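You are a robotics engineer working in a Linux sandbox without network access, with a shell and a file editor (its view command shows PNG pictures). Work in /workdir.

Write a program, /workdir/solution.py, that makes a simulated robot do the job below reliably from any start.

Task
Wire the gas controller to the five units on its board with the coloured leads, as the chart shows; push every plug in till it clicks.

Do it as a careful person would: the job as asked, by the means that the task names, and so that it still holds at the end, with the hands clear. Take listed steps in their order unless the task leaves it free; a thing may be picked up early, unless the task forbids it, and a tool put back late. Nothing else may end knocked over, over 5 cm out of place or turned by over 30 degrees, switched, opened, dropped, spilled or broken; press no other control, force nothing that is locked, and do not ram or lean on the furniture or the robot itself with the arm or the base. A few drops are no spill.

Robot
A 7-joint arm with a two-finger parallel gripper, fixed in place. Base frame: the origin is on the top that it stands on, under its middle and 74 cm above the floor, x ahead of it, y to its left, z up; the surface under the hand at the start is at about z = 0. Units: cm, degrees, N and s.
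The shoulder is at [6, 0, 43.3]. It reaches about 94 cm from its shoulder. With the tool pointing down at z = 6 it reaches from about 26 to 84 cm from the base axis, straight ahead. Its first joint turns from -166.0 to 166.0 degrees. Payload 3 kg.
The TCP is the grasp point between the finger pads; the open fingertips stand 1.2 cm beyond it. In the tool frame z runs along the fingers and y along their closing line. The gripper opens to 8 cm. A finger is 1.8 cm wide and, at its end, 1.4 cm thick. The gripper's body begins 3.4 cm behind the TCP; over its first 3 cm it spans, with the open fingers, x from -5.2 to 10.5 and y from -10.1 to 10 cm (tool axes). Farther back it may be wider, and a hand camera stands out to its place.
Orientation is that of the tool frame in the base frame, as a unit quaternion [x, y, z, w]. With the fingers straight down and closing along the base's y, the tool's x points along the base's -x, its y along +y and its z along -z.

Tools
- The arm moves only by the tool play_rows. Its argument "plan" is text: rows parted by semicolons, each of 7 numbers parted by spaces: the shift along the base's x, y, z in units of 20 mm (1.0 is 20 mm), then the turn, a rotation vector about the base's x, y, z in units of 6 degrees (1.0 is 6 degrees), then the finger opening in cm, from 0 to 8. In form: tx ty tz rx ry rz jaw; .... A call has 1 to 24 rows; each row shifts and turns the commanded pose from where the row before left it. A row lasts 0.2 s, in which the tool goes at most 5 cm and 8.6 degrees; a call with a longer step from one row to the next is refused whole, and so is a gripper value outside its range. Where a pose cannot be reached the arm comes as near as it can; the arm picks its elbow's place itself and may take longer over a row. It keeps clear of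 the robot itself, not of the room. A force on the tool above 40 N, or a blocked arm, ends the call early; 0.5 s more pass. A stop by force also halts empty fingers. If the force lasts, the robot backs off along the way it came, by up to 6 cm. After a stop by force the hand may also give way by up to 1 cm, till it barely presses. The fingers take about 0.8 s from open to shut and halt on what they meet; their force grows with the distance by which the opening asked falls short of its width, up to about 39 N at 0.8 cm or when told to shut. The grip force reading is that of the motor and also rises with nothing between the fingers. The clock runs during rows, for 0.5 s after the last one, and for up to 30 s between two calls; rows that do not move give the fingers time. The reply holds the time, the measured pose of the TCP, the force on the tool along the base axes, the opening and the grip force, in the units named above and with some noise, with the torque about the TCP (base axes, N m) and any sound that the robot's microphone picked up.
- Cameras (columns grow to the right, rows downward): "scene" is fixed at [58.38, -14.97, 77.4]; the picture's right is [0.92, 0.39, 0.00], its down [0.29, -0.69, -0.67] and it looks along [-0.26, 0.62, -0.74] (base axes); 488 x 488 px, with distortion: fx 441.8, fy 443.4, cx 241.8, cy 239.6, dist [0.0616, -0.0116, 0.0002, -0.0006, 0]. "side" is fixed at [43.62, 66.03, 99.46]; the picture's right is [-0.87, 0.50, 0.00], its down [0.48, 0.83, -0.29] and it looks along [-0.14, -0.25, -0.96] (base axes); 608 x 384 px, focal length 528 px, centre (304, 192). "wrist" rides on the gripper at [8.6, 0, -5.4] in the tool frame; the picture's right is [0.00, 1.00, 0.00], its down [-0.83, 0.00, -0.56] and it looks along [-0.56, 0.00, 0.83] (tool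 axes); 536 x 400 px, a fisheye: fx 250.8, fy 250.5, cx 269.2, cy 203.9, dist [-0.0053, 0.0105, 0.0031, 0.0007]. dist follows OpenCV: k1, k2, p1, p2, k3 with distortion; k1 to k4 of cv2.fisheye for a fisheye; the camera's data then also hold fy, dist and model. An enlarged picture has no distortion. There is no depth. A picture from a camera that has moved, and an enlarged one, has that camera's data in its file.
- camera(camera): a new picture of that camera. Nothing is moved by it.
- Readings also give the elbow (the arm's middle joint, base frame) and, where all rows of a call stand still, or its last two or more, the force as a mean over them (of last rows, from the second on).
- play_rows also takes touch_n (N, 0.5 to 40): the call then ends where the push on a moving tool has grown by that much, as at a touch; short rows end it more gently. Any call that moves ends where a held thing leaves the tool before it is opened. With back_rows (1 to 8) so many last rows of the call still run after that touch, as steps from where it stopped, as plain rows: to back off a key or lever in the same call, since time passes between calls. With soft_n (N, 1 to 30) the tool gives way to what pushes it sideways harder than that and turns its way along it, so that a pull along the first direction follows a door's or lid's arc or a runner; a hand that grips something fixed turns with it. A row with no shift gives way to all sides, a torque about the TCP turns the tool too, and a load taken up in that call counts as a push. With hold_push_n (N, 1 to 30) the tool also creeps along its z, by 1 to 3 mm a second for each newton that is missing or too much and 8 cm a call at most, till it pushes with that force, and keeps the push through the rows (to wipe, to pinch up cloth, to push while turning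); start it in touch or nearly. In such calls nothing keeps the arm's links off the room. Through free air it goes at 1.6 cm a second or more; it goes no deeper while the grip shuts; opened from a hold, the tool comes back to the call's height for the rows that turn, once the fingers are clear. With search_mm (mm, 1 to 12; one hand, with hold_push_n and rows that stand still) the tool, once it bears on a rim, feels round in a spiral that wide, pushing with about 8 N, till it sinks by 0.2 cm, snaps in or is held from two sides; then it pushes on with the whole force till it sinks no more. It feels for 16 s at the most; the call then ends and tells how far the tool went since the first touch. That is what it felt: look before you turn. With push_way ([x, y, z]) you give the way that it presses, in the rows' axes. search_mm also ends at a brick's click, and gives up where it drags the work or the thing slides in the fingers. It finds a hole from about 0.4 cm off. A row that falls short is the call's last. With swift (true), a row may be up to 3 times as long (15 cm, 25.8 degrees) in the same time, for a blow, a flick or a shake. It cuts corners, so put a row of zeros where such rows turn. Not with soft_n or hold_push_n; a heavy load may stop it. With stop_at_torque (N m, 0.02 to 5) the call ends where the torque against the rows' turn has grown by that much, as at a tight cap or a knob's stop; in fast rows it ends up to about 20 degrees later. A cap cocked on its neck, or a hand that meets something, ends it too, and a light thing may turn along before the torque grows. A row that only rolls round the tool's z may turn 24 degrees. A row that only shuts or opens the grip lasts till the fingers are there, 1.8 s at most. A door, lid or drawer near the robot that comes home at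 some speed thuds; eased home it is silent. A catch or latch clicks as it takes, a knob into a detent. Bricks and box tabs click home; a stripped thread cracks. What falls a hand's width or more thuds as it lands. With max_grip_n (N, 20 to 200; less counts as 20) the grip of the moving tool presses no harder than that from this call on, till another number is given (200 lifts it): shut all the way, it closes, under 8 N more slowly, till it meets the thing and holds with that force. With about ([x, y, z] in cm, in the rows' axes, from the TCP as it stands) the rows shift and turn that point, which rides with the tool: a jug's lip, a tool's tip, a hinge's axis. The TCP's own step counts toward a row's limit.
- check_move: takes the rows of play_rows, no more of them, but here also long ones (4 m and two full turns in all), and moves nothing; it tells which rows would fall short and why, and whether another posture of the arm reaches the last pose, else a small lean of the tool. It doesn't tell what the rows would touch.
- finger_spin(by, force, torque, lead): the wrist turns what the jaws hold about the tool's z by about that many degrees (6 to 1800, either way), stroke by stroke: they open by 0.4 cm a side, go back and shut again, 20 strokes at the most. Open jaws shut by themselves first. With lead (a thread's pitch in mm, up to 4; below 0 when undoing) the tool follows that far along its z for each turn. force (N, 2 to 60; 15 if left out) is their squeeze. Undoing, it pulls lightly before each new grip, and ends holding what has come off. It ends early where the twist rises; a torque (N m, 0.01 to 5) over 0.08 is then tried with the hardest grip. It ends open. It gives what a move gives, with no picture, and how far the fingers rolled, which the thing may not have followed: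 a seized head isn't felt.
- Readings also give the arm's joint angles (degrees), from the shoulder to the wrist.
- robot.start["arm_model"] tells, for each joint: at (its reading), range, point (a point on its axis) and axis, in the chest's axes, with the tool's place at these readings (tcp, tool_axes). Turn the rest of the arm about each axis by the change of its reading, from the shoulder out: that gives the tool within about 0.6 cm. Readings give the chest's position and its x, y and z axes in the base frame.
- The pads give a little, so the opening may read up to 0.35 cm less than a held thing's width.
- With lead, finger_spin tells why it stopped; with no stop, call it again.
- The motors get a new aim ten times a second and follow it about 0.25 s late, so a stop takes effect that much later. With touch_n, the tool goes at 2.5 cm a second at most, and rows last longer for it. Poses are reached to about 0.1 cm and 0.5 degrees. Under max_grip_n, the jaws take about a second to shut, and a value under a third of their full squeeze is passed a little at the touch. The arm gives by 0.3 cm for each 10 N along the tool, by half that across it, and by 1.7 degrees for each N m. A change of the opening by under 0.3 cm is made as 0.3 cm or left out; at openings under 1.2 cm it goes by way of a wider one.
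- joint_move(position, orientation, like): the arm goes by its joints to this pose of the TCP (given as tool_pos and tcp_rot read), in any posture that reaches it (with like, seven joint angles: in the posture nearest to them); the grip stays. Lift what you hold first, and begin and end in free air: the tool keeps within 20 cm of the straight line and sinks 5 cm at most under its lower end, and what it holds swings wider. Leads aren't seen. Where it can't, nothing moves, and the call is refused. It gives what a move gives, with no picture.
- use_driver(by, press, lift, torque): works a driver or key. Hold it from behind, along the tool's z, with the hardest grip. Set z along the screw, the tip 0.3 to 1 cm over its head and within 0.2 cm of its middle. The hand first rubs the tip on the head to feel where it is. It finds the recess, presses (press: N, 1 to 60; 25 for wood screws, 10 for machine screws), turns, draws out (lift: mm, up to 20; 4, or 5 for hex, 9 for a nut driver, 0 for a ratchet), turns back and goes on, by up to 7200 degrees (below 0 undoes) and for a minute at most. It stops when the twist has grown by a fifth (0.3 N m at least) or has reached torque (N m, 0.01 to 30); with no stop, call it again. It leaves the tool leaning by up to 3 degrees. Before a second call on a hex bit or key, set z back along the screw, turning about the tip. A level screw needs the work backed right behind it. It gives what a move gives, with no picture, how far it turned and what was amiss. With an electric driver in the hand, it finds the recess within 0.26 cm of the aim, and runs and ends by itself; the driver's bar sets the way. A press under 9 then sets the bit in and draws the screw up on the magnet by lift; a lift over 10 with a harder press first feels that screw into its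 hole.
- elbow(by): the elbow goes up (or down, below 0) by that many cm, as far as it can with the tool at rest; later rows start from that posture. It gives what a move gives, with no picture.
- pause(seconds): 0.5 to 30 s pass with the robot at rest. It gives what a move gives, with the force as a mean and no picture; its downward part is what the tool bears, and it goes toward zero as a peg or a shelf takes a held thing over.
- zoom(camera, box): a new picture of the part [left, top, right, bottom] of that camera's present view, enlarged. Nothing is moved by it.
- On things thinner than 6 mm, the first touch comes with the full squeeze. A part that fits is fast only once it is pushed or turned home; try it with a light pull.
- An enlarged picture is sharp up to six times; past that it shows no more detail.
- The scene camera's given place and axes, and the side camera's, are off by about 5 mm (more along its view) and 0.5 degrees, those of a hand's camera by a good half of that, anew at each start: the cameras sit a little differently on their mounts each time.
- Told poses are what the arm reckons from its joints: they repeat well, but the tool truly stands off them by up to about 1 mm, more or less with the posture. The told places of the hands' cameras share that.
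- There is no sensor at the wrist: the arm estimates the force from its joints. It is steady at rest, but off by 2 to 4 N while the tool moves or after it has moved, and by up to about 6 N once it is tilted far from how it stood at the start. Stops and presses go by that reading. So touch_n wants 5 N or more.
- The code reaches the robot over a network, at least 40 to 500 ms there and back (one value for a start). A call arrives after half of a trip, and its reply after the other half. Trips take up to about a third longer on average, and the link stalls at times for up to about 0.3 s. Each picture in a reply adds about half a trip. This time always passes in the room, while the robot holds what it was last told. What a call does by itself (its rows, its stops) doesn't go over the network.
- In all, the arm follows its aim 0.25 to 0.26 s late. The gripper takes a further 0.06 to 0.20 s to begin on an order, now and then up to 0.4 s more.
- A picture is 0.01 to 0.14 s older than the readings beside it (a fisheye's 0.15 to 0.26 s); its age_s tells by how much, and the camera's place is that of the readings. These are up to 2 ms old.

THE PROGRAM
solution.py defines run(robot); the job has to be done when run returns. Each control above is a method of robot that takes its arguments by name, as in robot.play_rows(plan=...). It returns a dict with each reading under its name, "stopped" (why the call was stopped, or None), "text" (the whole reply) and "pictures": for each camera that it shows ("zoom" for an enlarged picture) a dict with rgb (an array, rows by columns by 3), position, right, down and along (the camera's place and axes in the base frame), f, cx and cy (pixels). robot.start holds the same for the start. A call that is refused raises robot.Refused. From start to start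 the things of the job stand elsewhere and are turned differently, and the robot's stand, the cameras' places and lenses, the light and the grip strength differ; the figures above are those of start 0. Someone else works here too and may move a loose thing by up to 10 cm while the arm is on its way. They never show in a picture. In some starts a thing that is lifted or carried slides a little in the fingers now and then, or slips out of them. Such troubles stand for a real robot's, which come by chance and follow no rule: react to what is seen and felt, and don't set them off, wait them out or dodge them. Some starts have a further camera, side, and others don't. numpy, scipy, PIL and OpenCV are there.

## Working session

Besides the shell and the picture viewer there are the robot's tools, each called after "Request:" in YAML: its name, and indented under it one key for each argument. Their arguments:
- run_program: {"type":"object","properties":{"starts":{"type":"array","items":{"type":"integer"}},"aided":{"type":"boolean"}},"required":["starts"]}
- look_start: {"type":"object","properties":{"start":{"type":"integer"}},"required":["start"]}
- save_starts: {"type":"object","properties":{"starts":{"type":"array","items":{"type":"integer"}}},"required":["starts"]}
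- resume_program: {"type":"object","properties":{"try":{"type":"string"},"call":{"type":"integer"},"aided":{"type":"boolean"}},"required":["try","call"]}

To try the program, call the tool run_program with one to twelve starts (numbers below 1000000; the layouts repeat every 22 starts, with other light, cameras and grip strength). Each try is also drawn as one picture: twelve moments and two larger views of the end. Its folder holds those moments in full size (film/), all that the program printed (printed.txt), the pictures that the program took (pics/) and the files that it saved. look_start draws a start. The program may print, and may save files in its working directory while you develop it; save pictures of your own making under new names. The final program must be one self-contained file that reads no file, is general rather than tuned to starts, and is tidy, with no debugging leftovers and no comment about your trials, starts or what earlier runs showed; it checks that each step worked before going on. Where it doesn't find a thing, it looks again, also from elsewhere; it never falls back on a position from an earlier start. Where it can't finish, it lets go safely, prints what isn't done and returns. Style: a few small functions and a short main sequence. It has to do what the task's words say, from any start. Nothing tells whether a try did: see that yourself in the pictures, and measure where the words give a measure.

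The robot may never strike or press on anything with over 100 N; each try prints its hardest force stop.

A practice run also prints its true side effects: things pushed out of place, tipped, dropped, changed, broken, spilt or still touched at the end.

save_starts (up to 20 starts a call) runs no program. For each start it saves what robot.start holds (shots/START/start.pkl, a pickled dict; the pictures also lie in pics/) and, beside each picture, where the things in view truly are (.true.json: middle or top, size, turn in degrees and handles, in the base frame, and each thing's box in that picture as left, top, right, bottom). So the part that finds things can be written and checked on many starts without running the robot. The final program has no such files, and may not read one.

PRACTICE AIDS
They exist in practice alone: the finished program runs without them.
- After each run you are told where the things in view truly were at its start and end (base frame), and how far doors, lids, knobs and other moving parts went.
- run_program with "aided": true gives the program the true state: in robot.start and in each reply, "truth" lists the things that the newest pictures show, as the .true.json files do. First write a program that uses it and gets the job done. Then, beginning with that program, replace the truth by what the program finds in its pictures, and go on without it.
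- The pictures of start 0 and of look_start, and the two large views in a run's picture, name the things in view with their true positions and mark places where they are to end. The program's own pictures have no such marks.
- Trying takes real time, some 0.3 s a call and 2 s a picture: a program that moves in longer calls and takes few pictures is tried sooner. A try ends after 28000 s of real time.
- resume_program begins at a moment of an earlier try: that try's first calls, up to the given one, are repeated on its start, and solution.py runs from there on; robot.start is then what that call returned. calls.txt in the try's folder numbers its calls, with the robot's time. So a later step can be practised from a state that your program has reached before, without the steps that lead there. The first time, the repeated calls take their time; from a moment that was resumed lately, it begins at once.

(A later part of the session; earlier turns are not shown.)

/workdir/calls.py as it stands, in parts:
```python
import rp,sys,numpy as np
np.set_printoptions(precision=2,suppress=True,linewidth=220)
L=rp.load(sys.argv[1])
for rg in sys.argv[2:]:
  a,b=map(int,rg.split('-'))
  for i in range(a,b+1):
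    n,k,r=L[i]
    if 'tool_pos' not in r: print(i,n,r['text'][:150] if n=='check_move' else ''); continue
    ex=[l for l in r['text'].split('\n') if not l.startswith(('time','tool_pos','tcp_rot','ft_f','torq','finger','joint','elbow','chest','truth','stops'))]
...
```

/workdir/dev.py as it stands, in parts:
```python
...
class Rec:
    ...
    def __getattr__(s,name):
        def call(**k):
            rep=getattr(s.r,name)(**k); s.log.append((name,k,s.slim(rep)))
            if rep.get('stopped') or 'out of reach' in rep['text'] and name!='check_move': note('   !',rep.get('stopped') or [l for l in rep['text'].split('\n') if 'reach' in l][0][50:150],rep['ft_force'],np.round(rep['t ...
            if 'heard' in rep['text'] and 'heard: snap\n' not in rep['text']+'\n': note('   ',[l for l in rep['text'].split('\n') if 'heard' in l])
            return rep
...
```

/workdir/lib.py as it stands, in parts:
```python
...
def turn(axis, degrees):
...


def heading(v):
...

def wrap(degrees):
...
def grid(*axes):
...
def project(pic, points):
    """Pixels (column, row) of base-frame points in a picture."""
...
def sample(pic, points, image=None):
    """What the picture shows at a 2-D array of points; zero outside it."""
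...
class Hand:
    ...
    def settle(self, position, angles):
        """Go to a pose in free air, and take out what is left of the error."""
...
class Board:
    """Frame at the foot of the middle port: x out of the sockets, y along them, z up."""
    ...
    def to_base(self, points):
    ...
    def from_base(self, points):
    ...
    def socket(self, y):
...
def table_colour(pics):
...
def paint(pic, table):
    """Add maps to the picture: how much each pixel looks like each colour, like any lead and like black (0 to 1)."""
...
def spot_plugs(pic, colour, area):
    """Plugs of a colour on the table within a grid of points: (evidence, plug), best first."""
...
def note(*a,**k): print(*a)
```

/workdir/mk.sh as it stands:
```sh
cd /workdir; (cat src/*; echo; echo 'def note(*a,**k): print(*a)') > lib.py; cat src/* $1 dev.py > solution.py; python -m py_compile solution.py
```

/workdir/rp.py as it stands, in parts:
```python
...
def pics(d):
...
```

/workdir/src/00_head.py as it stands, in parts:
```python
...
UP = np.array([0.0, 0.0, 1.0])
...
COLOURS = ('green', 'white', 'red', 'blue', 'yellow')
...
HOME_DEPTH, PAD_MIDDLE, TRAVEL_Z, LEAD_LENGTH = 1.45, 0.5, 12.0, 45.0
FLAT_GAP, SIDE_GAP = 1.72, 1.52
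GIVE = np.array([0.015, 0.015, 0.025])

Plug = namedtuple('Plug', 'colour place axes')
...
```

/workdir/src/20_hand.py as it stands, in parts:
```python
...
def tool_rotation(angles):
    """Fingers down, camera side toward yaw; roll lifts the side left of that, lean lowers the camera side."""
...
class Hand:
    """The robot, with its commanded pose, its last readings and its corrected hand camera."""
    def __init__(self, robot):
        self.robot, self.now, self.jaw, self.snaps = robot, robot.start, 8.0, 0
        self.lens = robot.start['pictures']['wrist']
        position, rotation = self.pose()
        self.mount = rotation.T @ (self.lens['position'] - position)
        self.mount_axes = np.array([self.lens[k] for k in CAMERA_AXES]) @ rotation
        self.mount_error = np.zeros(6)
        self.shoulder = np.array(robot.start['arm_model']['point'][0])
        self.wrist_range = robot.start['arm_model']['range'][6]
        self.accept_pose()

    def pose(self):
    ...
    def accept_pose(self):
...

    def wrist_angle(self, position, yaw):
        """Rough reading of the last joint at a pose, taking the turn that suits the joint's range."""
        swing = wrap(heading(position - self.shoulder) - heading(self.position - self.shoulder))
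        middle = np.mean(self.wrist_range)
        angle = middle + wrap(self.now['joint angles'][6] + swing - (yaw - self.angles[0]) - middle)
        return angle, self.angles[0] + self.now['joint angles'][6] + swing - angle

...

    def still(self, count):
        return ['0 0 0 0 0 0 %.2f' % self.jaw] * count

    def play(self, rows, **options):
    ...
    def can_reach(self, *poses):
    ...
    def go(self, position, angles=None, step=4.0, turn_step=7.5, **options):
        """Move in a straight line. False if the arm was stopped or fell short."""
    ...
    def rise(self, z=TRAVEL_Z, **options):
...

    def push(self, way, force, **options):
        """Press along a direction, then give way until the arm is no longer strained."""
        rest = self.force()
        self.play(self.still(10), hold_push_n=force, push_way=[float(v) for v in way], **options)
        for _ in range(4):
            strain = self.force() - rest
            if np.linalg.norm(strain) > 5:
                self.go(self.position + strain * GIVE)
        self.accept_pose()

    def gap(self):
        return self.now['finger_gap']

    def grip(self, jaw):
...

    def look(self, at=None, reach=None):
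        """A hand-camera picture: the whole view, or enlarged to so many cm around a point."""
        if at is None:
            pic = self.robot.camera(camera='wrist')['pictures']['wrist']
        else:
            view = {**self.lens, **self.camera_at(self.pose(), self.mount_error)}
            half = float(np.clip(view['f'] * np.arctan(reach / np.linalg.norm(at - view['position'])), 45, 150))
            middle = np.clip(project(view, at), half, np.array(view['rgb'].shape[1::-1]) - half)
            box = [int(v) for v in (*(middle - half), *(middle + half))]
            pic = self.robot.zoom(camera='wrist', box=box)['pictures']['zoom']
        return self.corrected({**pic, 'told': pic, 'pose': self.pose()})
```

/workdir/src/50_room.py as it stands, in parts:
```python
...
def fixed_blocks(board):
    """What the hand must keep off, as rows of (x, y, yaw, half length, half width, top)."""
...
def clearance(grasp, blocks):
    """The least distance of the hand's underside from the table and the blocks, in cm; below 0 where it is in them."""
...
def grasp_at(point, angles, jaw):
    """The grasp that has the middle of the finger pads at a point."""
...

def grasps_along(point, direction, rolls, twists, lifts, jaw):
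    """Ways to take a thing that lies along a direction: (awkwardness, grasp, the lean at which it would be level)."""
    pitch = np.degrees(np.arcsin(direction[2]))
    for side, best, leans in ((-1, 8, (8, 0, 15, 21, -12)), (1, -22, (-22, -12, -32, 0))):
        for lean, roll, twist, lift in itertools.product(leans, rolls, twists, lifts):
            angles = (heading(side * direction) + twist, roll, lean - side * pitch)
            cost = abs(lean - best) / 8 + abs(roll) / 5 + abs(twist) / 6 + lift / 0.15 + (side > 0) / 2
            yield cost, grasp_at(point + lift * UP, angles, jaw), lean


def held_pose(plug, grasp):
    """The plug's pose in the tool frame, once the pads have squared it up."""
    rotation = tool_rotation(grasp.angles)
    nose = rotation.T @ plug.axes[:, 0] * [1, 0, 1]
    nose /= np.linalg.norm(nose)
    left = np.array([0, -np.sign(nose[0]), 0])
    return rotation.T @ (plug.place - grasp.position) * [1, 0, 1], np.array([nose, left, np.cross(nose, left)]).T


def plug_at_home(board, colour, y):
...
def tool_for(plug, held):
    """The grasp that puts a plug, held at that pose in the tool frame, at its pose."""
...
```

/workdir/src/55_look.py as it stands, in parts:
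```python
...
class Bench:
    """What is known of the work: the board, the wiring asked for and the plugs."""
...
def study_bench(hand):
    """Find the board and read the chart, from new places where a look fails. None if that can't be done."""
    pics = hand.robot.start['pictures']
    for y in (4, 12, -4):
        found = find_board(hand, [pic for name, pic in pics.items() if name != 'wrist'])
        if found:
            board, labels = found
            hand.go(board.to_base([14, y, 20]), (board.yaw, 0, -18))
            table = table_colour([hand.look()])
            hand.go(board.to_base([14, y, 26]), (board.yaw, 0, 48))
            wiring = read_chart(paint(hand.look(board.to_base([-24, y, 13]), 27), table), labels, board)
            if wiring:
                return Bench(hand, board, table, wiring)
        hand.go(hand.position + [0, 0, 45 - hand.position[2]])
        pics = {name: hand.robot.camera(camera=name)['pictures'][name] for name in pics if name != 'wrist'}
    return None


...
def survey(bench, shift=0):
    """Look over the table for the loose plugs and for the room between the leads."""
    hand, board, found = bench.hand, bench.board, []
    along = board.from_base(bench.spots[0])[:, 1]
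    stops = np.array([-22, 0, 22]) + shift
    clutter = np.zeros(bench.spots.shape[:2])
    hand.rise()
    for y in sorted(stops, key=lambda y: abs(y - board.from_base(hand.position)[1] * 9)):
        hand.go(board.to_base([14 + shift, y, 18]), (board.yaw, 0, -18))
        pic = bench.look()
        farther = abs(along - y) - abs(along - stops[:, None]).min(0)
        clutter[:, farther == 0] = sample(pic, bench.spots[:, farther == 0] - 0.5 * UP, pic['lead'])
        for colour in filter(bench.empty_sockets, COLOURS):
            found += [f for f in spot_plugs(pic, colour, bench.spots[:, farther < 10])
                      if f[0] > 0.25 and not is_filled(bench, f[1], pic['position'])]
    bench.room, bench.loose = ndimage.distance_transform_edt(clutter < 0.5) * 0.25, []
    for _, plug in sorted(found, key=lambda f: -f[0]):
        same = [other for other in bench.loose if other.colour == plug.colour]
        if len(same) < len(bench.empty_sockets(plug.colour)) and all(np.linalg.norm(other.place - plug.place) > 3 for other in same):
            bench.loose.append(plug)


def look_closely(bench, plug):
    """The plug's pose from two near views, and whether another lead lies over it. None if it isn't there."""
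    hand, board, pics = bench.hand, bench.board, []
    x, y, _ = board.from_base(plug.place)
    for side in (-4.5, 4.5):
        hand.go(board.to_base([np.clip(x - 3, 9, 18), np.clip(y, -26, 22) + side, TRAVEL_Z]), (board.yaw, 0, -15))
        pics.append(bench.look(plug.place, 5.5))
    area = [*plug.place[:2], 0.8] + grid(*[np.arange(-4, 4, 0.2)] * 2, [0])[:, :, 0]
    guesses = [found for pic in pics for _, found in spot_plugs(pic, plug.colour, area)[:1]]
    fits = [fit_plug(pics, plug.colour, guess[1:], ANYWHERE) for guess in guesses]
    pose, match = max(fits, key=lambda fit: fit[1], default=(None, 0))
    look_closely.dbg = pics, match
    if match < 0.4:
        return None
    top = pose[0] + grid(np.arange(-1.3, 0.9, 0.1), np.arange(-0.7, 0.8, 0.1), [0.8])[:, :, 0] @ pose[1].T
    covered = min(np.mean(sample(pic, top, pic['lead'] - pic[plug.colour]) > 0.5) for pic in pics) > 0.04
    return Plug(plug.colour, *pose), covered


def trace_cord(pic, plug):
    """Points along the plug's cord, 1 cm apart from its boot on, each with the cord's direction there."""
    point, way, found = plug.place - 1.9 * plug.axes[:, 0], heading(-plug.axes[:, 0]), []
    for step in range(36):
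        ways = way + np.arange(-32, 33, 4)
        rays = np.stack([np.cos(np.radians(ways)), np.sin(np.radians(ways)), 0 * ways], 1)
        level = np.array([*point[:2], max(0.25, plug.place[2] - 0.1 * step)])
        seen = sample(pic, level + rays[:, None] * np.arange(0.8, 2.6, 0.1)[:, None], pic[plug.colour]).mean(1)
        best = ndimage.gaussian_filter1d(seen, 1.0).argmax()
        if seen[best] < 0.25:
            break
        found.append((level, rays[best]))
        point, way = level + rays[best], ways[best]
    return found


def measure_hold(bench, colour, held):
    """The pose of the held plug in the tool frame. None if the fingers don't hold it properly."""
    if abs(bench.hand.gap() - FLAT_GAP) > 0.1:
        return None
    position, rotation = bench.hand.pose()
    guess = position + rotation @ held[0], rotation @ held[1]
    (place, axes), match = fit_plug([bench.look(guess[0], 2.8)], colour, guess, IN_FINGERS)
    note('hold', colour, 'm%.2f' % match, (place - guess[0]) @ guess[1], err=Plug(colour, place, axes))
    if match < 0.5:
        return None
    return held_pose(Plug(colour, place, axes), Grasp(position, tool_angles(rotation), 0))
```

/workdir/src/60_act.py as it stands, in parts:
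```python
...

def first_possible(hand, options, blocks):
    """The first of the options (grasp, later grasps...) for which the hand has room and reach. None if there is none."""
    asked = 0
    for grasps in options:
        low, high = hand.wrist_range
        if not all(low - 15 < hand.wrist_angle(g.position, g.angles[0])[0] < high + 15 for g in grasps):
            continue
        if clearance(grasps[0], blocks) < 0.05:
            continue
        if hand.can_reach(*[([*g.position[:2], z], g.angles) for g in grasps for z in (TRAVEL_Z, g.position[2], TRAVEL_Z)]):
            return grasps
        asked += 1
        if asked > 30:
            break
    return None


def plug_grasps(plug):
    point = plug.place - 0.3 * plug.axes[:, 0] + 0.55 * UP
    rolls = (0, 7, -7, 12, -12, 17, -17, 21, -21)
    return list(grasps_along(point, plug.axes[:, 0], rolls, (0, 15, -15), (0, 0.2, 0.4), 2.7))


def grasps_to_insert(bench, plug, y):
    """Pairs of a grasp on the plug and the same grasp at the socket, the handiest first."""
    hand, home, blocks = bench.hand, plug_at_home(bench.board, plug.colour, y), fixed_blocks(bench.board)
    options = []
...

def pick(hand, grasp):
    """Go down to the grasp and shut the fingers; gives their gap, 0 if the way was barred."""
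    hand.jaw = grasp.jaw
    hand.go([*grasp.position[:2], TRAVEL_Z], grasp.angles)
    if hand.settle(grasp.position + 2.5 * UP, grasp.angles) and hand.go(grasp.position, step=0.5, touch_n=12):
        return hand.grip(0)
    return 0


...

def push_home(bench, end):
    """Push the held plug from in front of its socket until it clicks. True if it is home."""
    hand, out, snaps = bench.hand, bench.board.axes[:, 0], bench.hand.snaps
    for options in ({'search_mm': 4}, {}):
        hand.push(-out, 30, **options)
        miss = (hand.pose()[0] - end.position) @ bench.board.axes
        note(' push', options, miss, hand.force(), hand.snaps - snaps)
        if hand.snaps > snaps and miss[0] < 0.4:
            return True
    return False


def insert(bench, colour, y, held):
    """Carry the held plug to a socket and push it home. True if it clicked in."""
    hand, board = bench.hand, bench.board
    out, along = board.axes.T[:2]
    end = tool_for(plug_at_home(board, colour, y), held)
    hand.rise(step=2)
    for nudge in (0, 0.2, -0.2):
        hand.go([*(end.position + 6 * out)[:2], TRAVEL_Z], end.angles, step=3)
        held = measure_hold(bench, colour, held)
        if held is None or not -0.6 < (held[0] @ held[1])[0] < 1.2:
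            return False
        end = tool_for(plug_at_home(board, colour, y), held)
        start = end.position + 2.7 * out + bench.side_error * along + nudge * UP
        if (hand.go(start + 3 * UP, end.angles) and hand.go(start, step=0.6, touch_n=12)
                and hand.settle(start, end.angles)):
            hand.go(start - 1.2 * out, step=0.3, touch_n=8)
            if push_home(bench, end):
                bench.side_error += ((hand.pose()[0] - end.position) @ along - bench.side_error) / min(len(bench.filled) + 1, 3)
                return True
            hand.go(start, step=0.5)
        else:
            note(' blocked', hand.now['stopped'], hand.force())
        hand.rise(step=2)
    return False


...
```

```bash
cd /workdir && cp -r src src_v1 && python - <<'EOF'
import re
def sub(f,a,b):
    s=open(f).read(); assert a in s,(f,a[:50]); open(f,'w').write(s.replace(a,b))
def between(f,a,b,new):
    s=open(f).read(); i=s.index(a); j=s.index(b,i) if b else len(s); open(f,'w').write(s[:i]+new+s[j:])
sub('src/00_head.py',"GIVE = np.array([0.015, 0.015, 0.025])\n","")
H='src/20_hand.py'
between(H,"    def wrist_angle(","    def still(",'''    def bearing(self, position):
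        return heading(position - self.shoulder)

    def wrist_angle(self, position, yaw, near=0.0):
        """How far the last joint stands from the middle of its range at a pose, if the arm isn't twisted."""
        return near + wrap(self.bearing(position) - yaw + 180 - self.wrist_middle - near)

    def rows(self, poses, step, turn_step):
        """Rows that lead through the poses (position, angles), and the angles that they end at."""
        rows, here, now = [], self.position, self.angles
        wrist = self.wrist_angle(here, now[0], self.now['joint angles'][6] - self.wrist_middle)
        for position, angles in poses:
            position, angles = np.array(position, float), np.array(angles, float)
            swing = wrap(angles[0] - now[0])
            wrist += wrap(self.bearing(position) - self.bearing(here)) - swing
            long_way = 360 * np.sign(wrist) * (abs(wrist) > 195 and abs(swing) > 10)
            wrist, angles[0] = wrist - long_way, now[0] + swing + long_way
            n = int(np.ceil(max(1, np.linalg.norm(position - here) / step, np.linalg.norm(angles - now) / turn_step)))
            path = [tool_rotation(a) for a in np.linspace(now, angles, n + 1)]
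            rows += [self.row((position - here) / n, Rotation.from_matrix(b @ a.T).as_rotvec(degrees=True))
                     for a, b in zip(path, path[1:])]
            here, now = position, angles
        return rows, now

    def row(self, shift=(0, 0, 0), twist=(0, 0, 0)):
        return ' '.join('%.4f' % v for v in [*np.divide(shift, 2), *np.divide(twist, 6), self.jaw])

''')
sub(H,"['0 0 0 0 0 0 %.2f' % self.jaw] * count","[self.row()] * count")
sub(H,"self.wrist_range = robot.start['arm_model']['range'][6]","self.wrist_middle = np.mean(robot.start['arm_model']['range'][6])")
between(H,"    def push(","    def gap(",'''    def untwist(self, position, angles):
        """Bring the arm back to its plain posture if it has wound itself up; the pose must be in free air."""
        if max(abs(self.now['joint angles'][k]) for k in (2, 4)) > 85:
            note('untwist', np.round(self.now['joint angles']))
            self.rise(position[2])
            like = [self.bearing(position), 0, 0, 125, 0, 45, self.wrist_middle + self.wrist_angle(position, angles[0])]
            orientation = Rotation.from_matrix(tool_rotation(angles)).as_quat()
            self.now = self.robot.joint_move(position=position.tolist(), orientation=orientation.tolist(), like=[*map(float, like)])
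            self.accept_pose()
            note('   ->', np.round(self.now['joint angles']))

''')
R='src/50_room.py'
between(R,"def grasps_along(","def held_pose(",'''def grasps_along(point, direction, rolls, twists, lifts, jaw):
    """Ways to take a thing that lies along a direction, with the camera behind it or ahead: (awkwardness, grasp)."""
    pitch = np.degrees(np.arcsin(direction[2]))
    for side, leans in ((-1, (8, 0, 15, 21, -12)), (1, (-12, -22, 0, -32, 10))):
        for lean, roll, twist, lift in itertools.product(leans, rolls, twists, lifts):
            angles = (heading(side * direction) + twist, roll, lean - side * pitch)
            cost = abs(lean - leans[0]) / 8 + abs(roll) / 5 + abs(twist) / 6 + lift / 0.15
            yield cost, grasp_at(point + lift * UP, angles, jaw(twist))


''')
L='src/55_look.py'
sub(L,'''    def look(self, at=None, reach=None):
        return paint(self.hand.look(at, reach), self.table)
''','''    def look(self, at=None, reach=None):
        return paint(self.hand.look(at, reach), self.table)

    def hover(self, x, y, z):
        """Take the hand over a board place, as near as it reaches; near the stand it leans in, to spare the wrist."""
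        hand = self.hand
        inward = hand.shoulder - self.board.to_base([x, y, 0])
        reach = np.linalg.norm(inward)
        position = hand.shoulder - inward * np.clip(reach, 30, 73) / reach + z * UP
        ahead, left, _ = inward @ self.board.axes / reach * np.clip(50 - 0.85 * (reach + z), 0, 16)
        hand.go(position, (self.board.yaw, left, -ahead))
''')
sub(L,"            hand.go(board.to_base([14, y, 20]), (board.yaw, 0, -18))\n","            hand.go(board.to_base([22, y, 18]), (board.yaw, 0, 0))\n")
sub(L,'''    hand.rise()
    for y in sorted(stops''','''    hand.jaw = 8
    hand.rise()
    hand.untwist(board.to_base([22, -6, 32]), (board.yaw, 0, 0))
    for y in sorted(stops''')
sub(L,"hand.go(board.to_base([14 + shift, y, 18]), (board.yaw, 0, -18))","bench.hover(20, y, 17)")
sub(L,"hand.go(board.to_base([np.clip(x - 3, 9, 18), np.clip(y, -26, 22) + side, TRAVEL_Z]), (board.yaw, 0, -15))","bench.hover(max(x - 3, 10), np.clip(y, -26, 24) + side, TRAVEL_Z)")
sub(L,'''    hand, board, pics = bench.hand, bench.board, []
    x, y, _ = board.from_base(plug.place)''','''    (x, y, _), pics = bench.board.from_base(plug.place), []''')
between(L,"    covered = min(","def trace_cord(",'''    over = [colour for colour in COLOURS if colour != plug.colour
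            and min(np.mean(sample(pic, top, pic[colour] - pic[plug.colour]) > 0.5) for pic in pics) > 0.04]
    return Plug(plug.colour, *pose), over


''')
sub(L,"and whether another lead lies over it.","and the colours of the leads that lie over it.")
sub(L,"    if abs(bench.hand.gap() - FLAT_GAP) > 0.1:","    if not -0.1 < bench.hand.gap() - FLAT_GAP < 0.2:")
A='src/60_act.py'
between(A,"def first_possible(","def pick(",'''def first_possible(hand, options, blocks):
    """Of the options (awkwardness, grasp, later grasps...), the best that the hand has room and reach for, or None."""
    def awkwardness(option):
        wrists = np.array([hand.wrist_angle(grasp.position, grasp.angles[0]) for grasp in option[1:]])
        return option[0] + np.maximum(abs(wrists) - 145, 0).sum() / 8 + max(np.ptp(wrists) - 220, 0) / 8

    roomy = (option[1:] for option in sorted(options, key=awkwardness) if clearance(option[1], blocks) > 0.05)
    for grasps in itertools.islice(roomy, 40):
        if hand.can_reach(*[([*g.position[:2], z], g.angles) for g in grasps for z in (TRAVEL_Z, g.position[2], TRAVEL_Z)]):
            return grasps
    return None


def plug_grasps(plug):
    point = plug.place - 0.3 * plug.axes[:, 0] + 0.47 * UP
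    return grasps_along(point, plug.axes[:, 0], (0, 7, -7, 12, -12, 17, -17), (0, 15, -15), (0, 0.2), lambda twist: 2.7 + abs(twist) / 40)


def grasps_to_insert(bench, plug, y):
    """Grasps on the plug, each with its awkwardness and with the same grasp at the socket."""
    home, blocks = plug_at_home(bench.board, plug.colour, y), fixed_blocks(bench.board)
    options = ((cost, grasp, tool_for(home, held_pose(plug, grasp))) for cost, grasp in plug_grasps(plug))
    return [option for option in options if clearance(option[2], blocks) > 0.1]


''')
between(A,"def push_home(","def insert(",'''def rock(hand, nose, axis, swing):
    """Rock the held plug to and fro about its nose."""
    rows = [hand.row(twist=share * swing * axis) for share in (0.5, 0.5, 0, -1, -1, 0, 0.5, 0.5, 0, 0)]
    hand.play(rows, about=nose.tolist())


def push_home(bench, end, held):
    """Feel the held plug into its socket, then press and rock it until it clicks. True if it is home."""
    hand, (out, along, _) = bench.hand, bench.board.axes.T
    snaps, rest = hand.snaps, hand.force()
    nose = tool_rotation(end.angles) @ (held[0] + 2 * held[1][:, 0])
    hand.play(hand.still(10), hold_push_n=30, push_way=(-out).tolist(), search_mm=4)
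    hand.accept_pose()
    note(' push', (hand.pose()[0] - end.position) @ bench.board.axes, hand.snaps - snaps, np.round(hand.now['joint angles']))
    for force, axis, swing in ((16, along, 1.5), (22, along, 3), (24, UP, 2), (28, along, 4)):
        if (hand.pose()[0] - end.position) @ out > 0.9:
            break
        for _ in range(3):
            missing = force - (hand.force() - rest) @ out
            if missing > 3:
                hand.go(hand.position - out * min(missing / 24, 0.7), step=0.3)
        rock(hand, nose, axis, swing)
        note(' rock', (hand.pose()[0] - end.position) @ bench.board.axes, hand.force() - rest, hand.snaps - snaps)
        if hand.snaps > snaps:
            break
    hand.go(hand.pose()[0])
    return hand.snaps > snaps


''')
sub(A,"if push_home(bench, end):","if hand.gap() > SIDE_GAP and push_home(bench, end, held):")
EOF
cat > x3.py <<'EOF'

def run(robot):
    hand=Hand(robot); board=Board((20,45,0),0)
    hand.go([40,41,22],(0,0,0)); table=table_colour([hand.look()]); bench=Bench(hand,board,table,{})
    def state(tag):
        robot.camera(camera='scene'); T=[t for t in robot.log[-1][2]['truth'] if t['name']=='white plug']
        note(tag,[(t['centre'],t['foot_top_z'],t['tilt']) for t in T],hand.gap(),np.round(hand.now['joint angles']))
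        return np.array(T[0]['centre'])
    def roll(n,z,steps):
        c=state('before'); hand.jaw=8; bench.hover(c[0]-20,c[1]-45+10,15); pic=bench.look()
        area=[*c[:2],0.8]+grid(*[np.arange(-4,4,0.2)]*2,[0])[:,:,0]
        p=spot_plugs(pic,'white',area)[0][1]; cord=trace_cord(pic,p); pt,way=cord[min(n,len(cord)-1)]
        yaw=heading(-way); g=grasp_at(np.array([*pt[:2],.8]),(yaw,0,0),2.2)
        note('cord',len(cord),pt,yaw,'gap',pick(hand,g))
        hand.go([*hand.position[:2],z],step=1.5); state('lifted')
        for r in steps: hand.go(hand.position,(yaw,-r,0),turn_step=5); state('roll %d'%r)
        hand.grip(1.6); state('opened'); hand.go(hand.position,(yaw,0,0)); hand.grip(4); state('after')
    roll(19,12,(45,60,75,90))
    roll(19,12,(60,90))
    roll(12,12,(60,90))
EOF
sh mk.sh x3.py
```

```text
(no output)
```

Request:
run_program:
  starts: [18]
  aided: true

```text
start 18: the program ran to its end; ended at 121 s after 64 calls; force stops 1, the hardest at 47 N; side effects: none; picture: runs/018_start18/film.png
truly, at the start (base frame, cm): white lead middle [34.6, 41.1, 0.3]; white plug middle [33.6, 17.2, 0.8], turned 178.0 degrees; white plug middle [35.6, 64.9, 0.8], turned -2.0 degrees; green lead middle [45.3, 45.1, 0.3]; green plug middle [43.4, 21.3, 0.8], turned 176.0 degrees; green plug middle [47.1, 68.9, 0.8], turned -4.0 degrees; blue lead middle [23.9, 55.2, 0.7]; blue plug middle [21.7, 31.3, 0.9], turned 94.0 degrees; blue plug middle [25.0, 79.1, 0.9], turned 37.0 degrees; red lead middle [28.2, 48.7, 0.3]; red plug middle [29.2, 24.8, 0.8], turned -178.0 degrees; red plug middle [27.2, 72.6, 0.8], turned 2.0 degrees; yellow lead middle [24.2, 35.0, 0.4]; yellow plug middle [24.4, 11.1, 0.8], turned -177.0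 degrees; yellow plug middle [25.7, 58.7, 1.1], turned -7.0 degrees; wiring chart middle [-4.9, 53.8, 13.3], turned 92.0 degrees
truly, at the end (base frame, cm): white lead middle [33.3, 43.8, 0.3]; white plug middle [32.6, 20.2, 0.8], turned -172.0 degrees; white plug middle [36.4, 67.5, 0.8], turned -4.0 degrees; green lead middle [45.3, 45.1, 0.3]; green plug middle [43.4, 21.3, 0.8], turned 176.0 degrees; green plug middle [47.1, 68.9, 0.8], turned -4.0 degrees; blue lead middle [23.9, 55.2, 0.7]; blue plug middle [21.7, 31.3, 0.9], turned 94.0 degrees; blue plug middle [25.0, 79.1, 0.9], turned 37.0 degrees; red lead middle [28.6, 48.8, 0.3]; red plug middle [29.4, 24.9, 0.8], turned 178.0 degrees; red plug middle [27.2, 72.6, 0.8], turned 2.0 degrees; yellow lead middle [24.2, 35.0, 0.4]; yellow plug middle [24.4, 11.1, 0.8], turned -177.0 degrees; yellow plug middle [25.7, 58.7, 1.1], turned -7.0 degrees; wiring chart middle [-4.9, 53.8, 13.3], turned 92.0 degrees
```

```bash
cd /workdir && cat runs/018_start18/notes.txt | cut -c1-220
```

```text
4 before [([33.6, 17.2, 0.8], [0.0, 1.6], 90), ([35.6, 64.9, 0.8], [0.0, 1.6], 90)] 8.0 [  45.   17.    5.  131.   -3.   32. -128.]
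11 cord 36 [34.57 38.2   0.25] -101.3329260500821 gap 0.33
13 lifted [([33.9, 19.7, 1.4], [-0.4, 3.2], 60), ([35.6, 62.7, 1.1], [-0.3, 2.5], 72)] 0.33 [ 71.  28. -14. 138.  24.  16. -43.]
15 roll 45 [([33.8, 20.0, 1.3], [-0.4, 3.0], 63), ([35.6, 62.7, 1.1], [-0.3, 2.5], 74)] 0.33 [ 41.  37.   1. 118.  39.  62. -67.]
17 roll 60 [([33.7, 20.2, 1.3], [-0.4, 3.1], 62), ([35.5, 62.6, 1.1], [-0.3, 2.5], 72)] 0.33 [ 36.  44.   2. 109.  41.  78. -69.]
19 roll 75 [([33.7, 20.3, 1.4], [-0.4, 3.2], 60), ([35.5, 62.5, 1.1], [-0.3, 2.6], 72)] 0.33 [ 31.  53.   4.  99.  42.  92. -68.]
21 roll 90 [([33.6, 20.5, 1.4], [-0.4, 3.2], 59), ([35.5, 62.4, 1.1], [-0.4, 2.6], 71)] 0.33 [ 26.  64.   8.  89.  43. 106. -66.]
23 opened [([33.6, 20.2, 1.3], [-0.4, 3.0], 63), ([35.6, 62.5, 1.0], [-0.2, 2.3], 77)] 1.63 [ 26.  64.   8.  89.  43. 106. -66.]
26 after [([33.3, 18.8, 0.8], [0.0, 1.6], 90), ([35.9, 66.2, 0.8], [0.0, 1.6], 90)] 4.04 [ 70.  28. -13. 139.  23.  15. -42.]
27 before [([33.3, 18.8, 0.8], [0.0, 1.6], 90), ([35.9, 66.2, 0.8], [0.0, 1.6], 90)] 4.04 [ 70.  28. -13. 139.  23.  15. -42.]
34 cord 36 [33.86 39.69  0.25] -106.15984396098692 gap 0.32
36 lifted [([33.3, 21.3, 1.2], [-0.4, 2.9], 65), ([35.9, 64.1, 1.1], [-0.3, 2.4], 74)] 0.32 [ 74.  29. -15. 137.  24.  17. -36.]
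38 roll 60 [([33.1, 21.8, 1.3], [-0.4, 3.1], 62), ([35.9, 64.0, 1.1], [-0.3, 2.5], 72)] 0.3 [ 36.  44.   4. 111.  45.  75. -67.]
40 roll 90 [([32.9, 22.1, 1.4], [-0.4, 3.2], 59), ([35.8, 63.8, 1.1], [-0.4, 2.6], 70)] 0.3 [ 25.  62.   9.  92.  46. 102. -66.]
42 opened [([32.9, 21.9, 1.3], [-0.4, 3.0], 64), ([35.9, 64.0, 1.0], [-0.2, 2.3], 77)] 1.6 [ 25.  62.   9.  92.  46. 102. -66.]
45 after [([32.6, 20.3, 0.8], [0.0, 1.6], 90), ([36.3, 67.4, 0.8], [0.0, 1.6], 90)] 4.0 [ 73.  28. -14. 137.  23.  17. -35.]
46 before [([32.6, 20.3, 0.8], [0.0, 1.6], 90), ([36.3, 67.4, 0.8], [0.0, 1.6], 90)] 4.0 [ 73.  28. -14. 137.  23.  17. -35.]
53    ! stopped in row 4: the force on the tool passed its limit at 47 N (the readings are from after the stop); the commanded pose is now the measured one [-0.1, 0.9, 1.7] [30.8 34.3  1.7]
53 cord 36 [30.78 34.32  0.25] -88.833701922719 gap 0.0
55 lifted [([32.6, 20.2, 0.8], [0.0, 1.6], 90), ([36.4, 67.5, 0.8], [0.0, 1.6], 90)] 0.0 [ 67.  22.  -9. 149.  19.  10. -52.]
57 roll 60 [([32.6, 20.2, 0.8], [0.0, 1.6], 90), ([36.4, 67.5, 0.8], [0.0, 1.6], 90)] 0.0 [ 36.  41.   4. 115.  32.  78. -74.]
59 roll 90 [([32.6, 20.2, 0.8], [0.0, 1.6], 90), ([36.4, 67.5, 0.8], [0.0, 1.6], 90)] 0.0 [ 29.  61.   7.  94.  34. 109. -72.]
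61 opened [([32.6, 20.2, 0.8], [0.0, 1.6], 90), ([36.4, 67.5, 0.8], [0.0, 1.6], 90)] 1.6 [ 29.  61.   7.  94.  33. 109. -72.]
64 after [([32.6, 20.2, 0.8], [0.0, 1.6], 90), ([36.4, 67.5, 0.8], [0.0, 1.6], 90)] 4.0 [ 66.  22.  -8. 149.  18.  10. -50.]
```

```bash
cd /workdir && python calls.py runs/018_start18 47-54 | cut -c1-260; python - <<'EOF'
from lib import *; import rp
from mont import mont
P=rp.pics('runs/018_start18'); tab=table_colour([P[0]]); pic=paint(P[-1],tab)
c=np.array([32.6,20.3,.8]); area=c+grid(*[np.arange(-4,4,0.2)]*2,[0])[:,:,0]
p=spot_plugs(pic,'white',area)[0][1]; cord=trace_cord(pic,p); im=pic['rgb'].copy()
for pt,w in cord: cv2.circle(im,tuple(int(v) for v in project(pic,pt)),1,(255,0,255),-1)
print(p.place,heading(p.axes[:,0]))
cv2.imwrite('v/a.png',np.hstack([im[...,::-1],cv2.cvtColor((pic['white']*255).astype(np.uint8),cv2.COLOR_GRAY2BGR)]))
EOF
```

```text
47 89.3 {} [32.69, 30.27, 15.03] F [-1.8, 0.6, 1.4] T [-0.08, -0.03, 0.09] g 8.0 0.0 mean force: [-1.4, 0.58, 1.77]
48 camera 
49 93.6 {} [30.86, 34.42, 12.05] F [-0.1, 0.2, 2.3] T [-0.09, -0.18, 0.17] g 2.17 0.1 mean force: [-0.18, -0.03, 2.08]
50 95.4 {} [30.86, 34.39, 3.83] F [-0.6, 0.5, 1.6] T [-0.07, -0.16, 0.14] g 2.17 0.0 mean force: [-0.79, 0.82, 1.47]
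51 96.9 {} [30.82, 34.35, 3.8] F [-1.0, 1.4, 2.8] T [-0.23, -0.19, 0.08] g 2.17 0.1 mean force: [-0.96, 1.33, 2.59]
52 99.2 {'touch_n': 12} [30.77, 34.33, 1.62] F [-0.8, -2.7, 11.5] T [-0.01, 0.11, 0.26] g 2.19 0.1 mean force: [-0.72, -2.4, 10.23]
53 101.5 {} [30.78, 34.34, 1.74] F [-0.1, 0.9, 1.7] T [-0.25, 0.02, 0.06] g 0.0 28.5 mean force: [-2.61, -1.4, 11.94] | stopped in row 4: the force on the tool passed its limit at 47 N (the 
54 104.4 {} [30.79, 34.36, 12.28] F [-0.5, -0.9, 1.0] T [0.02, -0.05, -0.03] g 0.0 29.1 mean force: [-0.61, -0.9, 1.27]
[32.85767745 20.58381611  0.87452774] -80.833701922719
```

View /workdir/v/a.png

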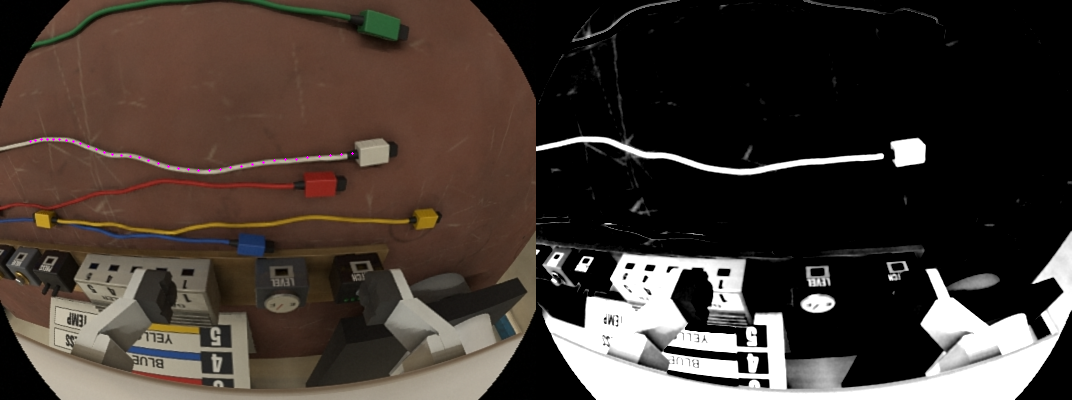

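```bash
cd /workdir && cat > x3.py <<'EOF'

def run(robot):
    hand=Hand(robot); board=Board((20,45,0),0)
    hand.go([40,30,22],(0,0,0)); table=table_colour([hand.look()]); bench=Bench(hand,board,table,{})
    def state(tag):
        robot.camera(camera='scene'); T=[t for t in robot.log[-1][2]['truth'] if t['name']=='white plug']
        note(tag,[(t['centre'],t['foot_top_z'],t['tilt']) for t in T],np.round(hand.force()),hand.pose()[0])
        return np.array(max(T,key=lambda t:t['centre'][1])['centre'])
    def roll(n,s,stroke,push):
        c=state('state'); hand.jaw=8; bench.hover(c[0]-23,c[1]-45-3,12); pic=bench.look()
        area=[*c[:2],0.8]+grid(*[np.arange(-4,4,0.2)]*2,[0])[:,:,0]
        p=spot_plugs(pic,'white',area)[0][1]; cord=trace_cord(pic,p); pt,way=cord[n]
        pt=pt+(c-.33*p.axes[:,0]-p.place)*[1,1,0]
        d=np.cross(UP,way); a=(heading(d),0,0); hand.jaw=0
        hand.go([*pt[:2],6],a); hand.settle(np.array([*pt[:2],2.3])-.25*s*d,a)
        hand.play(hand.still(5)+[hand.row(s*d*stroke/6)]*6+hand.still(2),hold_push_n=push); hand.accept_pose()
        state('  rolled n%d s%d %.1f %dN'%(n,s,stroke,push)); hand.rise()
    roll(4,1,1.0,6); roll(4,1,1.0,6); roll(3,-1,1.2,5); roll(3,-1,1.0,5); roll(5,1,1.5,8); roll(5,1,1.3,8); state('end')
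EOF
sh mk.sh x3.py
```

```text
(no output)
```

Request:
run_program:
  starts: [18]
  aided: true

```text
start 18: the program ran to its end; ended at 92 s after 58 calls; force stops 0; side effects: none; picture: runs/019_start18/film.png
truly, at the start (base frame, cm): white lead middle [34.6, 41.1, 0.3]; white plug middle [33.6, 17.2, 0.8], turned 178.0 degrees; white plug middle [35.6, 64.9, 0.8], turned -2.0 degrees; green lead middle [45.3, 45.1, 0.3]; green plug middle [43.4, 21.3, 0.8], turned 176.0 degrees; green plug middle [47.1, 68.9, 0.8], turned -4.0 degrees; blue lead middle [23.9, 55.2, 0.7]; blue plug middle [21.7, 31.3, 0.9], turned 94.0 degrees; blue plug middle [25.0, 79.1, 0.9], turned 37.0 degrees; red lead middle [28.2, 48.7, 0.3]; red plug middle [29.2, 24.8, 0.8], turned -178.0 degrees; red plug middle [27.2, 72.6, 0.8], turned 2.0 degrees; yellow lead middle [24.2, 35.0, 0.4]; yellow plug middle [24.4, 11.1, 0.8], turned -177.0 degrees; yellow plug middle [25.7, 58.7, 1.1], turned -7.0 degrees; wiring chart middle [-4.9, 53.8, 13.3], turned 92.0 degrees
truly, at the end (base frame, cm): white lead middle [35.8, 41.9, 0.3]; white plug middle [33.6, 18.2, 0.8], turned 175.0 degrees; white plug middle [36.0, 65.7, 0.8], turned 7.0 degrees; green lead middle [45.3, 45.1, 0.3]; green plug middle [43.4, 21.3, 0.8], turned 176.0 degrees; green plug middle [47.1, 68.9, 0.8], turned -4.0 degrees; blue lead middle [23.9, 55.2, 0.7]; blue plug middle [21.7, 31.3, 0.9], turned 94.0 degrees; blue plug middle [25.0, 79.1, 0.9], turned 37.0 degrees; red lead middle [28.2, 48.7, 0.3]; red plug middle [29.2, 24.8, 0.8], turned -178.0 degrees; red plug middle [27.2, 72.6, 0.8], turned 2.0 degrees; yellow lead middle [24.2, 35.0, 0.4]; yellow plug middle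 [24.4, 11.1, 0.8], turned -177.0 degrees; yellow plug middle [25.7, 58.7, 1.1], turned -7.0 degrees; wiring chart middle [-4.9, 53.8, 13.3], turned 92.0 degrees
```

```bash
cd /workdir && cat runs/019_start18/notes.txt | cut -c1-220
```

```text
4 state [([33.6, 17.2, 0.8], [0.0, 1.6], 90), ([35.6, 64.9, 0.8], [0.0, 1.6], 90)] [-1.  1.  3.] [39.89 30.01 21.91]
11   rolled n4 s1 1.0 6N [([33.6, 17.2, 0.8], [0.0, 1.6], 90), ([35.7, 64.8, 1.1], [-0.1, 2.4], 102)] [-3.  0.  6.] [36.16 58.74  1.65]
13 state [([33.6, 17.2, 0.8], [0.0, 1.6], 90), ([35.9, 64.8, 0.8], [0.0, 1.6], 90)] [-1.  1.  2.] [36.15 58.67 11.86]
20   rolled n4 s1 1.0 6N [([33.6, 17.2, 0.8], [0.0, 1.6], 90), ([36.8, 64.8, 1.1], [-0.1, 2.4], 102)] [-3.  0.  8.] [37.04 58.74  1.64]
22 state [([33.6, 17.2, 0.8], [0.0, 1.6], 90), ([37.1, 64.9, 0.8], [0.0, 1.6], 90)] [-2.  1.  2.] [37.11 58.66 11.69]
29   rolled n3 s-1 1.2 5N [([33.6, 17.4, 0.8], [0.0, 1.6], 90), ([35.9, 64.9, 1.3], [-0.2, 2.9], 110)] [-0.  0.  4.] [36.13 59.76  1.67]
31 state [([33.6, 17.4, 0.8], [0.0, 1.6], 90), ([35.3, 65.0, 0.8], [0.0, 1.6], 90)] [-2.  2.  1.] [36.06 59.71 11.85]
38   rolled n3 s-1 1.0 5N [([33.6, 17.4, 0.8], [0.0, 1.6], 90), ([34.3, 64.9, 1.3], [-0.2, 2.8], 109)] [0. 2. 4.] [35.11 59.72  1.66]
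40 state [([33.6, 17.4, 0.8], [0.0, 1.6], 90), ([33.8, 64.9, 0.8], [0.0, 1.6], 90)] [-1. -0.  2.] [35.12 59.7  11.94]
47   rolled n5 s1 1.5 8N [([33.6, 17.8, 0.8], [0.0, 1.6], 90), ([34.8, 65.2, 1.0], [0.0, 2.0], 96)] [-1.  0.  8.] [36.25 58.14  1.63]
49 state [([33.6, 17.8, 0.8], [0.0, 1.6], 90), ([35.0, 65.3, 0.8], [0.0, 1.6], 90)] [-0. -1.  2.] [36.33 57.97 11.76]
56   rolled n5 s1 1.3 8N [([33.6, 18.2, 0.8], [0.0, 1.6], 90), ([35.8, 65.6, 1.0], [-0.1, 2.1], 97)] [-3. -2.  7.] [36.95 58.54  1.64]
58 end [([33.6, 18.2, 0.8], [0.0, 1.6], 90), ([36.0, 65.7, 0.8], [0.0, 1.6], 90)] [0. 4. 1.] [37.02 58.29 11.62]
```

```bash
cd /workdir && cat > x3.py <<'EOF'

def run(robot):
    hand=Hand(robot); board=Board((20,45,0),0)
    hand.go([40,21,22],(0,0,0)); table=table_colour([hand.look()]); bench=Bench(hand,board,table,{})
    where=np.array([43,21,.8])
    def locate(tag):
        nonlocal where
        hand.jaw=8; hand.rise(); bench.hover(where[0]-22,where[1]-45,14)
        pic=bench.look(); T=[t for t in robot.log[-1][2]['truth'] if t['name']=='green plug']
        t=min(T,key=lambda t:np.linalg.norm(t['centre']-where)); c=np.array(t['centre'])
        area=[*c[:2],0.8]+grid(*[np.arange(-4,4,0.2)]*2,[0])[:,:,0]
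        p=spot_plugs(pic,'green',area)[0][1]; where=c-.33*p.axes[:,0]
        note(tag,t['centre'],t['foot_top_z'],'head %.0f'%heading(p.axes[:,0]))
        return Plug('green',where,turn('z',heading(p.axes[:,0])))
    def trip(p,roll,speed,lift=.75):
        nonlocal where
        g=grasp_at(np.array([*p.place[:2],p.place[2]+lift]),(heading(p.axes[:,0]),0,0),3)
        gap=pick(hand,g); hand.go(hand.position+5*UP); a=(-90,-roll,0); hand.go([36,7,7],a)
        hand.go([36,7,1.5],step=.4,touch_n=7); z=hand.pose()[0][2]; f=hand.force()
        bench.look(); T=[t for t in robot.log[-1][2]['truth'] if t['name']=='green plug']
        hand.go(hand.position+.15*UP)
        note('  gap',gap,hand.gap(),'z',z,f,[(t['centre'],t['foot_top_z']) for t in T][:1],np.round(hand.now['joint angles']))
        rows=[hand.row((speed,0,0))]; hand.jaw=6; rows+=[hand.row((speed,0,0))]*2+[hand.row((speed/2,0,2))]+hand.still(2)
        hand.play(rows); hand.accept_pose(); where=np.array([40,7,.8])
    p=locate('start')
    for roll,speed in ((30,1.6),(30,2.5),(34,2.0),(30,1.6),(27,1.6),(30,1.0),(30,2.0),(27,2.0)):
        trip(p,roll,speed); p=locate('roll %d speed %.1f'%(roll,speed))
EOF
sed -i 's/^from rp.*//' dev.py; python - <<'EOF'
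s=open('/workdir/dev.py').read()
s=s.replace("if rep.get('stopped') or 'out of reach'","if rep.get('stopped') and 'it sank and' not in rep['stopped'] or 'out of reach'").replace("note('   !',rep.get('stopped') or","note('   !',(rep.get('stopped') or '').replace('the force on the tool changed by as much as was asked','TOUCH').split(';')[0][11:90] or")
open('/workdir/dev.py','w').write(s)
EOF
sh mk.sh x3.py
```

```text
(no output)
```

Request:
run_program:
  starts: [18]
  aided: true

```text
start 18: the program ran to its end; ended at 246 s after 118 calls; force stops 7, the hardest at 67 N; side effects: none; picture: runs/020_start18/film.png
truly, at the start (base frame, cm): white lead middle [34.6, 41.1, 0.3]; white plug middle [33.6, 17.2, 0.8], turned 178.0 degrees; white plug middle [35.6, 64.9, 0.8], turned -2.0 degrees; green lead middle [45.3, 45.1, 0.3]; green plug middle [43.4, 21.3, 0.8], turned 176.0 degrees; green plug middle [47.1, 68.9, 0.8], turned -4.0 degrees; blue lead middle [23.9, 55.2, 0.7]; blue plug middle [21.7, 31.3, 0.9], turned 94.0 degrees; blue plug middle [25.0, 79.1, 0.9], turned 37.0 degrees; red lead middle [28.2, 48.7, 0.3]; red plug middle [29.2, 24.8, 0.8], turned -178.0 degrees; red plug middle [27.2, 72.6, 0.8], turned 2.0 degrees; yellow lead middle [24.2, 35.0, 0.4]; yellow plug middle [24.4, 11.1, 0.8], turned -177.0 degrees; yellow plug middle [25.7, 58.7, 1.1], turned -7.0 degrees; wiring chart middle [-4.9, 53.8, 13.3], turned 92.0 degrees
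truly, at the end (base frame, cm): white lead middle [34.6, 41.1, 0.3]; white plug middle [33.6, 17.2, 0.8], turned 178.0 degrees; white plug middle [35.6, 64.9, 0.8], turned -2.0 degrees; green lead middle [39.4, 30.4, 0.3]; green plug middle [38.4, 6.6, 0.8], turned -174.0 degrees; green plug middle [44.3, 53.7, 0.8], turned -13.0 degrees; blue lead middle [23.9, 55.2, 0.7]; blue plug middle [21.7, 31.3, 0.9], turned 94.0 degrees; blue plug middle [25.0, 79.1, 0.9], turned 37.0 degrees; red lead middle [28.2, 48.7, 0.3]; red plug middle [29.2, 24.8, 0.8], turned -178.0 degrees; red plug middle [27.2, 72.6, 0.8], turned 2.0 degrees; yellow lead middle [24.2, 35.0, 0.4]; yellow plug middle [24.4, 11.1, 0.8], turned -177.0 degrees; yellow plug middle [25.7, 58.7, 1.1], turned -7.0 degrees
```

```bash
cd /workdir && cat runs/020_start18/notes.txt | cut -c1-220
```

```text
6 start [43.4, 21.3, 0.8] [0.0, 1.6] head -96
14    ! row 14: TOUCH [-0.9, 0.4, 4.5] [36.   7.   2.2]
16   gap 1.71 1.71 z 2.22 [-0.9  0.4  4.5] [([35.4, 6.7, 1.2], [0.0, 2.3])] [  44.   43.  -24.  140.   46.   39. -114.]
17    ! row 4: the force on the tool passed its limit at 67 N (the readings are from af [1.0, 0.9, 1.9] [38.2  7.   2.9]
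20 roll 30 speed 1.6 [37.8, 6.6, 0.8] [0.0, 1.6] head -89
28    ! row 14: TOUCH [-1.0, -1.2, 4.0] [36.   7.   2.2]
30   gap 1.71 1.71 z 2.23 [-1.  -1.2  4. ] [([35.4, 6.6, 1.2], [0.0, 2.3])] [  39.   41.  -20.  141.   41.   37. -110.]
31    ! row 3: the force on the tool passed its limit at 60 N (the readings are from af [-1.4, -2.1, 1.0] [39.   6.9  2.6]
34 roll 30 speed 2.5 [38.4, 6.6, 0.8] [0.0, 1.6] head -87
42    ! row 14: TOUCH [-3.2, -2.2, 7.3] [36.   7.   2.3]
44   gap 1.71 1.71 z 2.31 [-3.2 -2.2  7.3] [([35.4, 6.6, 1.3], [0.1, 2.4])] [  39.   42.  -21.  138.   39.   42. -109.]
48 roll 34 speed 2.0 [40.9, 6.6, 0.8] [0.0, 1.6] head -85
56    ! row 14: TOUCH [-2.1, -0.9, 0.9] [36.   7.   2.3]
58   gap 1.73 1.71 z 2.26 [-2.1 -0.9  0.9] [([35.5, 6.5, 1.2], [0.0, 2.3])] [  40.   42.  -21.  141.   42.   37. -111.]
59    ! row 3: the force on the tool passed its limit at 65 N (the readings are from af [-1.6, 0.1, 1.3] [37.6  7.1  2.7]
62 roll 30 speed 1.6 [37.2, 6.5, 0.8] [0.0, 1.6] head -90
70    ! row 14: TOUCH [-1.6, -1.4, 2.6] [36.   7.   2.2]
72   gap 1.71 1.71 z 2.23 [-1.6 -1.4  2.6] [([35.5, 6.8, 1.1], [0.0, 2.3])] [  39.   40.  -18.  143.   43.   33. -112.]
73    ! row 4: the force on the tool passed its limit at 57 N (the readings are from af [-2.4, -1.4, 1.4] [38.   7.   2.7]
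76 roll 27 speed 1.6 [37.3, 6.7, 0.8] [0.0, 1.6] head -89
84    ! row 14: TOUCH [-1.7, -1.8, 2.7] [36.   7.   2.3]
86   gap 1.71 1.71 z 2.26 [-1.7 -1.8  2.7] [([35.4, 6.7, 1.1], [0.0, 2.3])] [  37.   40.  -18.  141.   39.   35. -109.]
87    ! row 4: the force on the tool passed its limit at 64 N (the readings are from af [-1.9, -1.7, 1.0] [37.2  7.   2.9]
90 roll 30 speed 1.0 [36.8, 6.6, 0.8] [0.0, 1.6] head -90
98    ! row 14: TOUCH [-2.0, 0.0, 3.1] [36.   7.   2.2]
100   gap 1.71 1.71 z 2.21 [-2.   0.   3.1] [([35.4, 6.7, 1.1], [0.0, 2.3])] [  36.   41.  -18.  141.   39.   36. -109.]
101    ! row 3: the force on the tool passed its limit at 62 N (the readings are from af [0.4, -1.1, 1.5] [38.3  7.   2.9]
104 roll 30 speed 2.0 [37.8, 6.6, 0.8] [0.0, 1.6] head -90
112    ! row 14: TOUCH [-0.1, -1.5, 2.1] [36.1  7.   2.3]
114   gap 1.71 1.71 z 2.27 [-0.1 -1.5  2.1] [([35.5, 6.7, 1.1], [0.0, 2.2])] [  41.   41.  -20.  142.   46.   33. -114.]
115    ! row 4: the force on the tool passed its limit at 60 N (the readings are from af [-10.3, -0.9, 18.0] [38.8  7.   3.1]
118 roll 27 speed 2.0 [38.4, 6.6, 0.8] [0.0, 1.6] head -87
```

```bash
cd /workdir && python - <<'EOF'
s=open('x3.py').read()
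i=s.index("        hand.go(hand.position+.15*UP)"); 
s=s[:i]+'''        hand.go(hand.position+.3*UP)
        note('  gap',gap,hand.gap(),'z',z,f,[(t['centre'],t['foot_top_z']) for t in T][:1],np.round(hand.now['joint angles']))
        rows=[hand.row((speed,0,0))]; hand.jaw=hand.gap()+.65; rows+=[hand.row((speed,0,0))]*int(3.5/speed)+[hand.row((0,0,1))]*2+hand.still(2)
        hand.play(rows); hand.accept_pose(); hand.go(hand.position+4*UP); where=np.array([38,7,.8])
    p=locate('start')
    for roll,speed in ((36,.6),(36,.6),(41,.6),(36,1.2),(46,.6),(32,.6),(41,1.2),(41,.6)):
        trip(p,roll,speed); p=locate('roll %d speed %.1f'%(roll,speed))
'''
open('x3.py','w').write(s)
EOF
sh mk.sh x3.py
```

```text
(no output)
```

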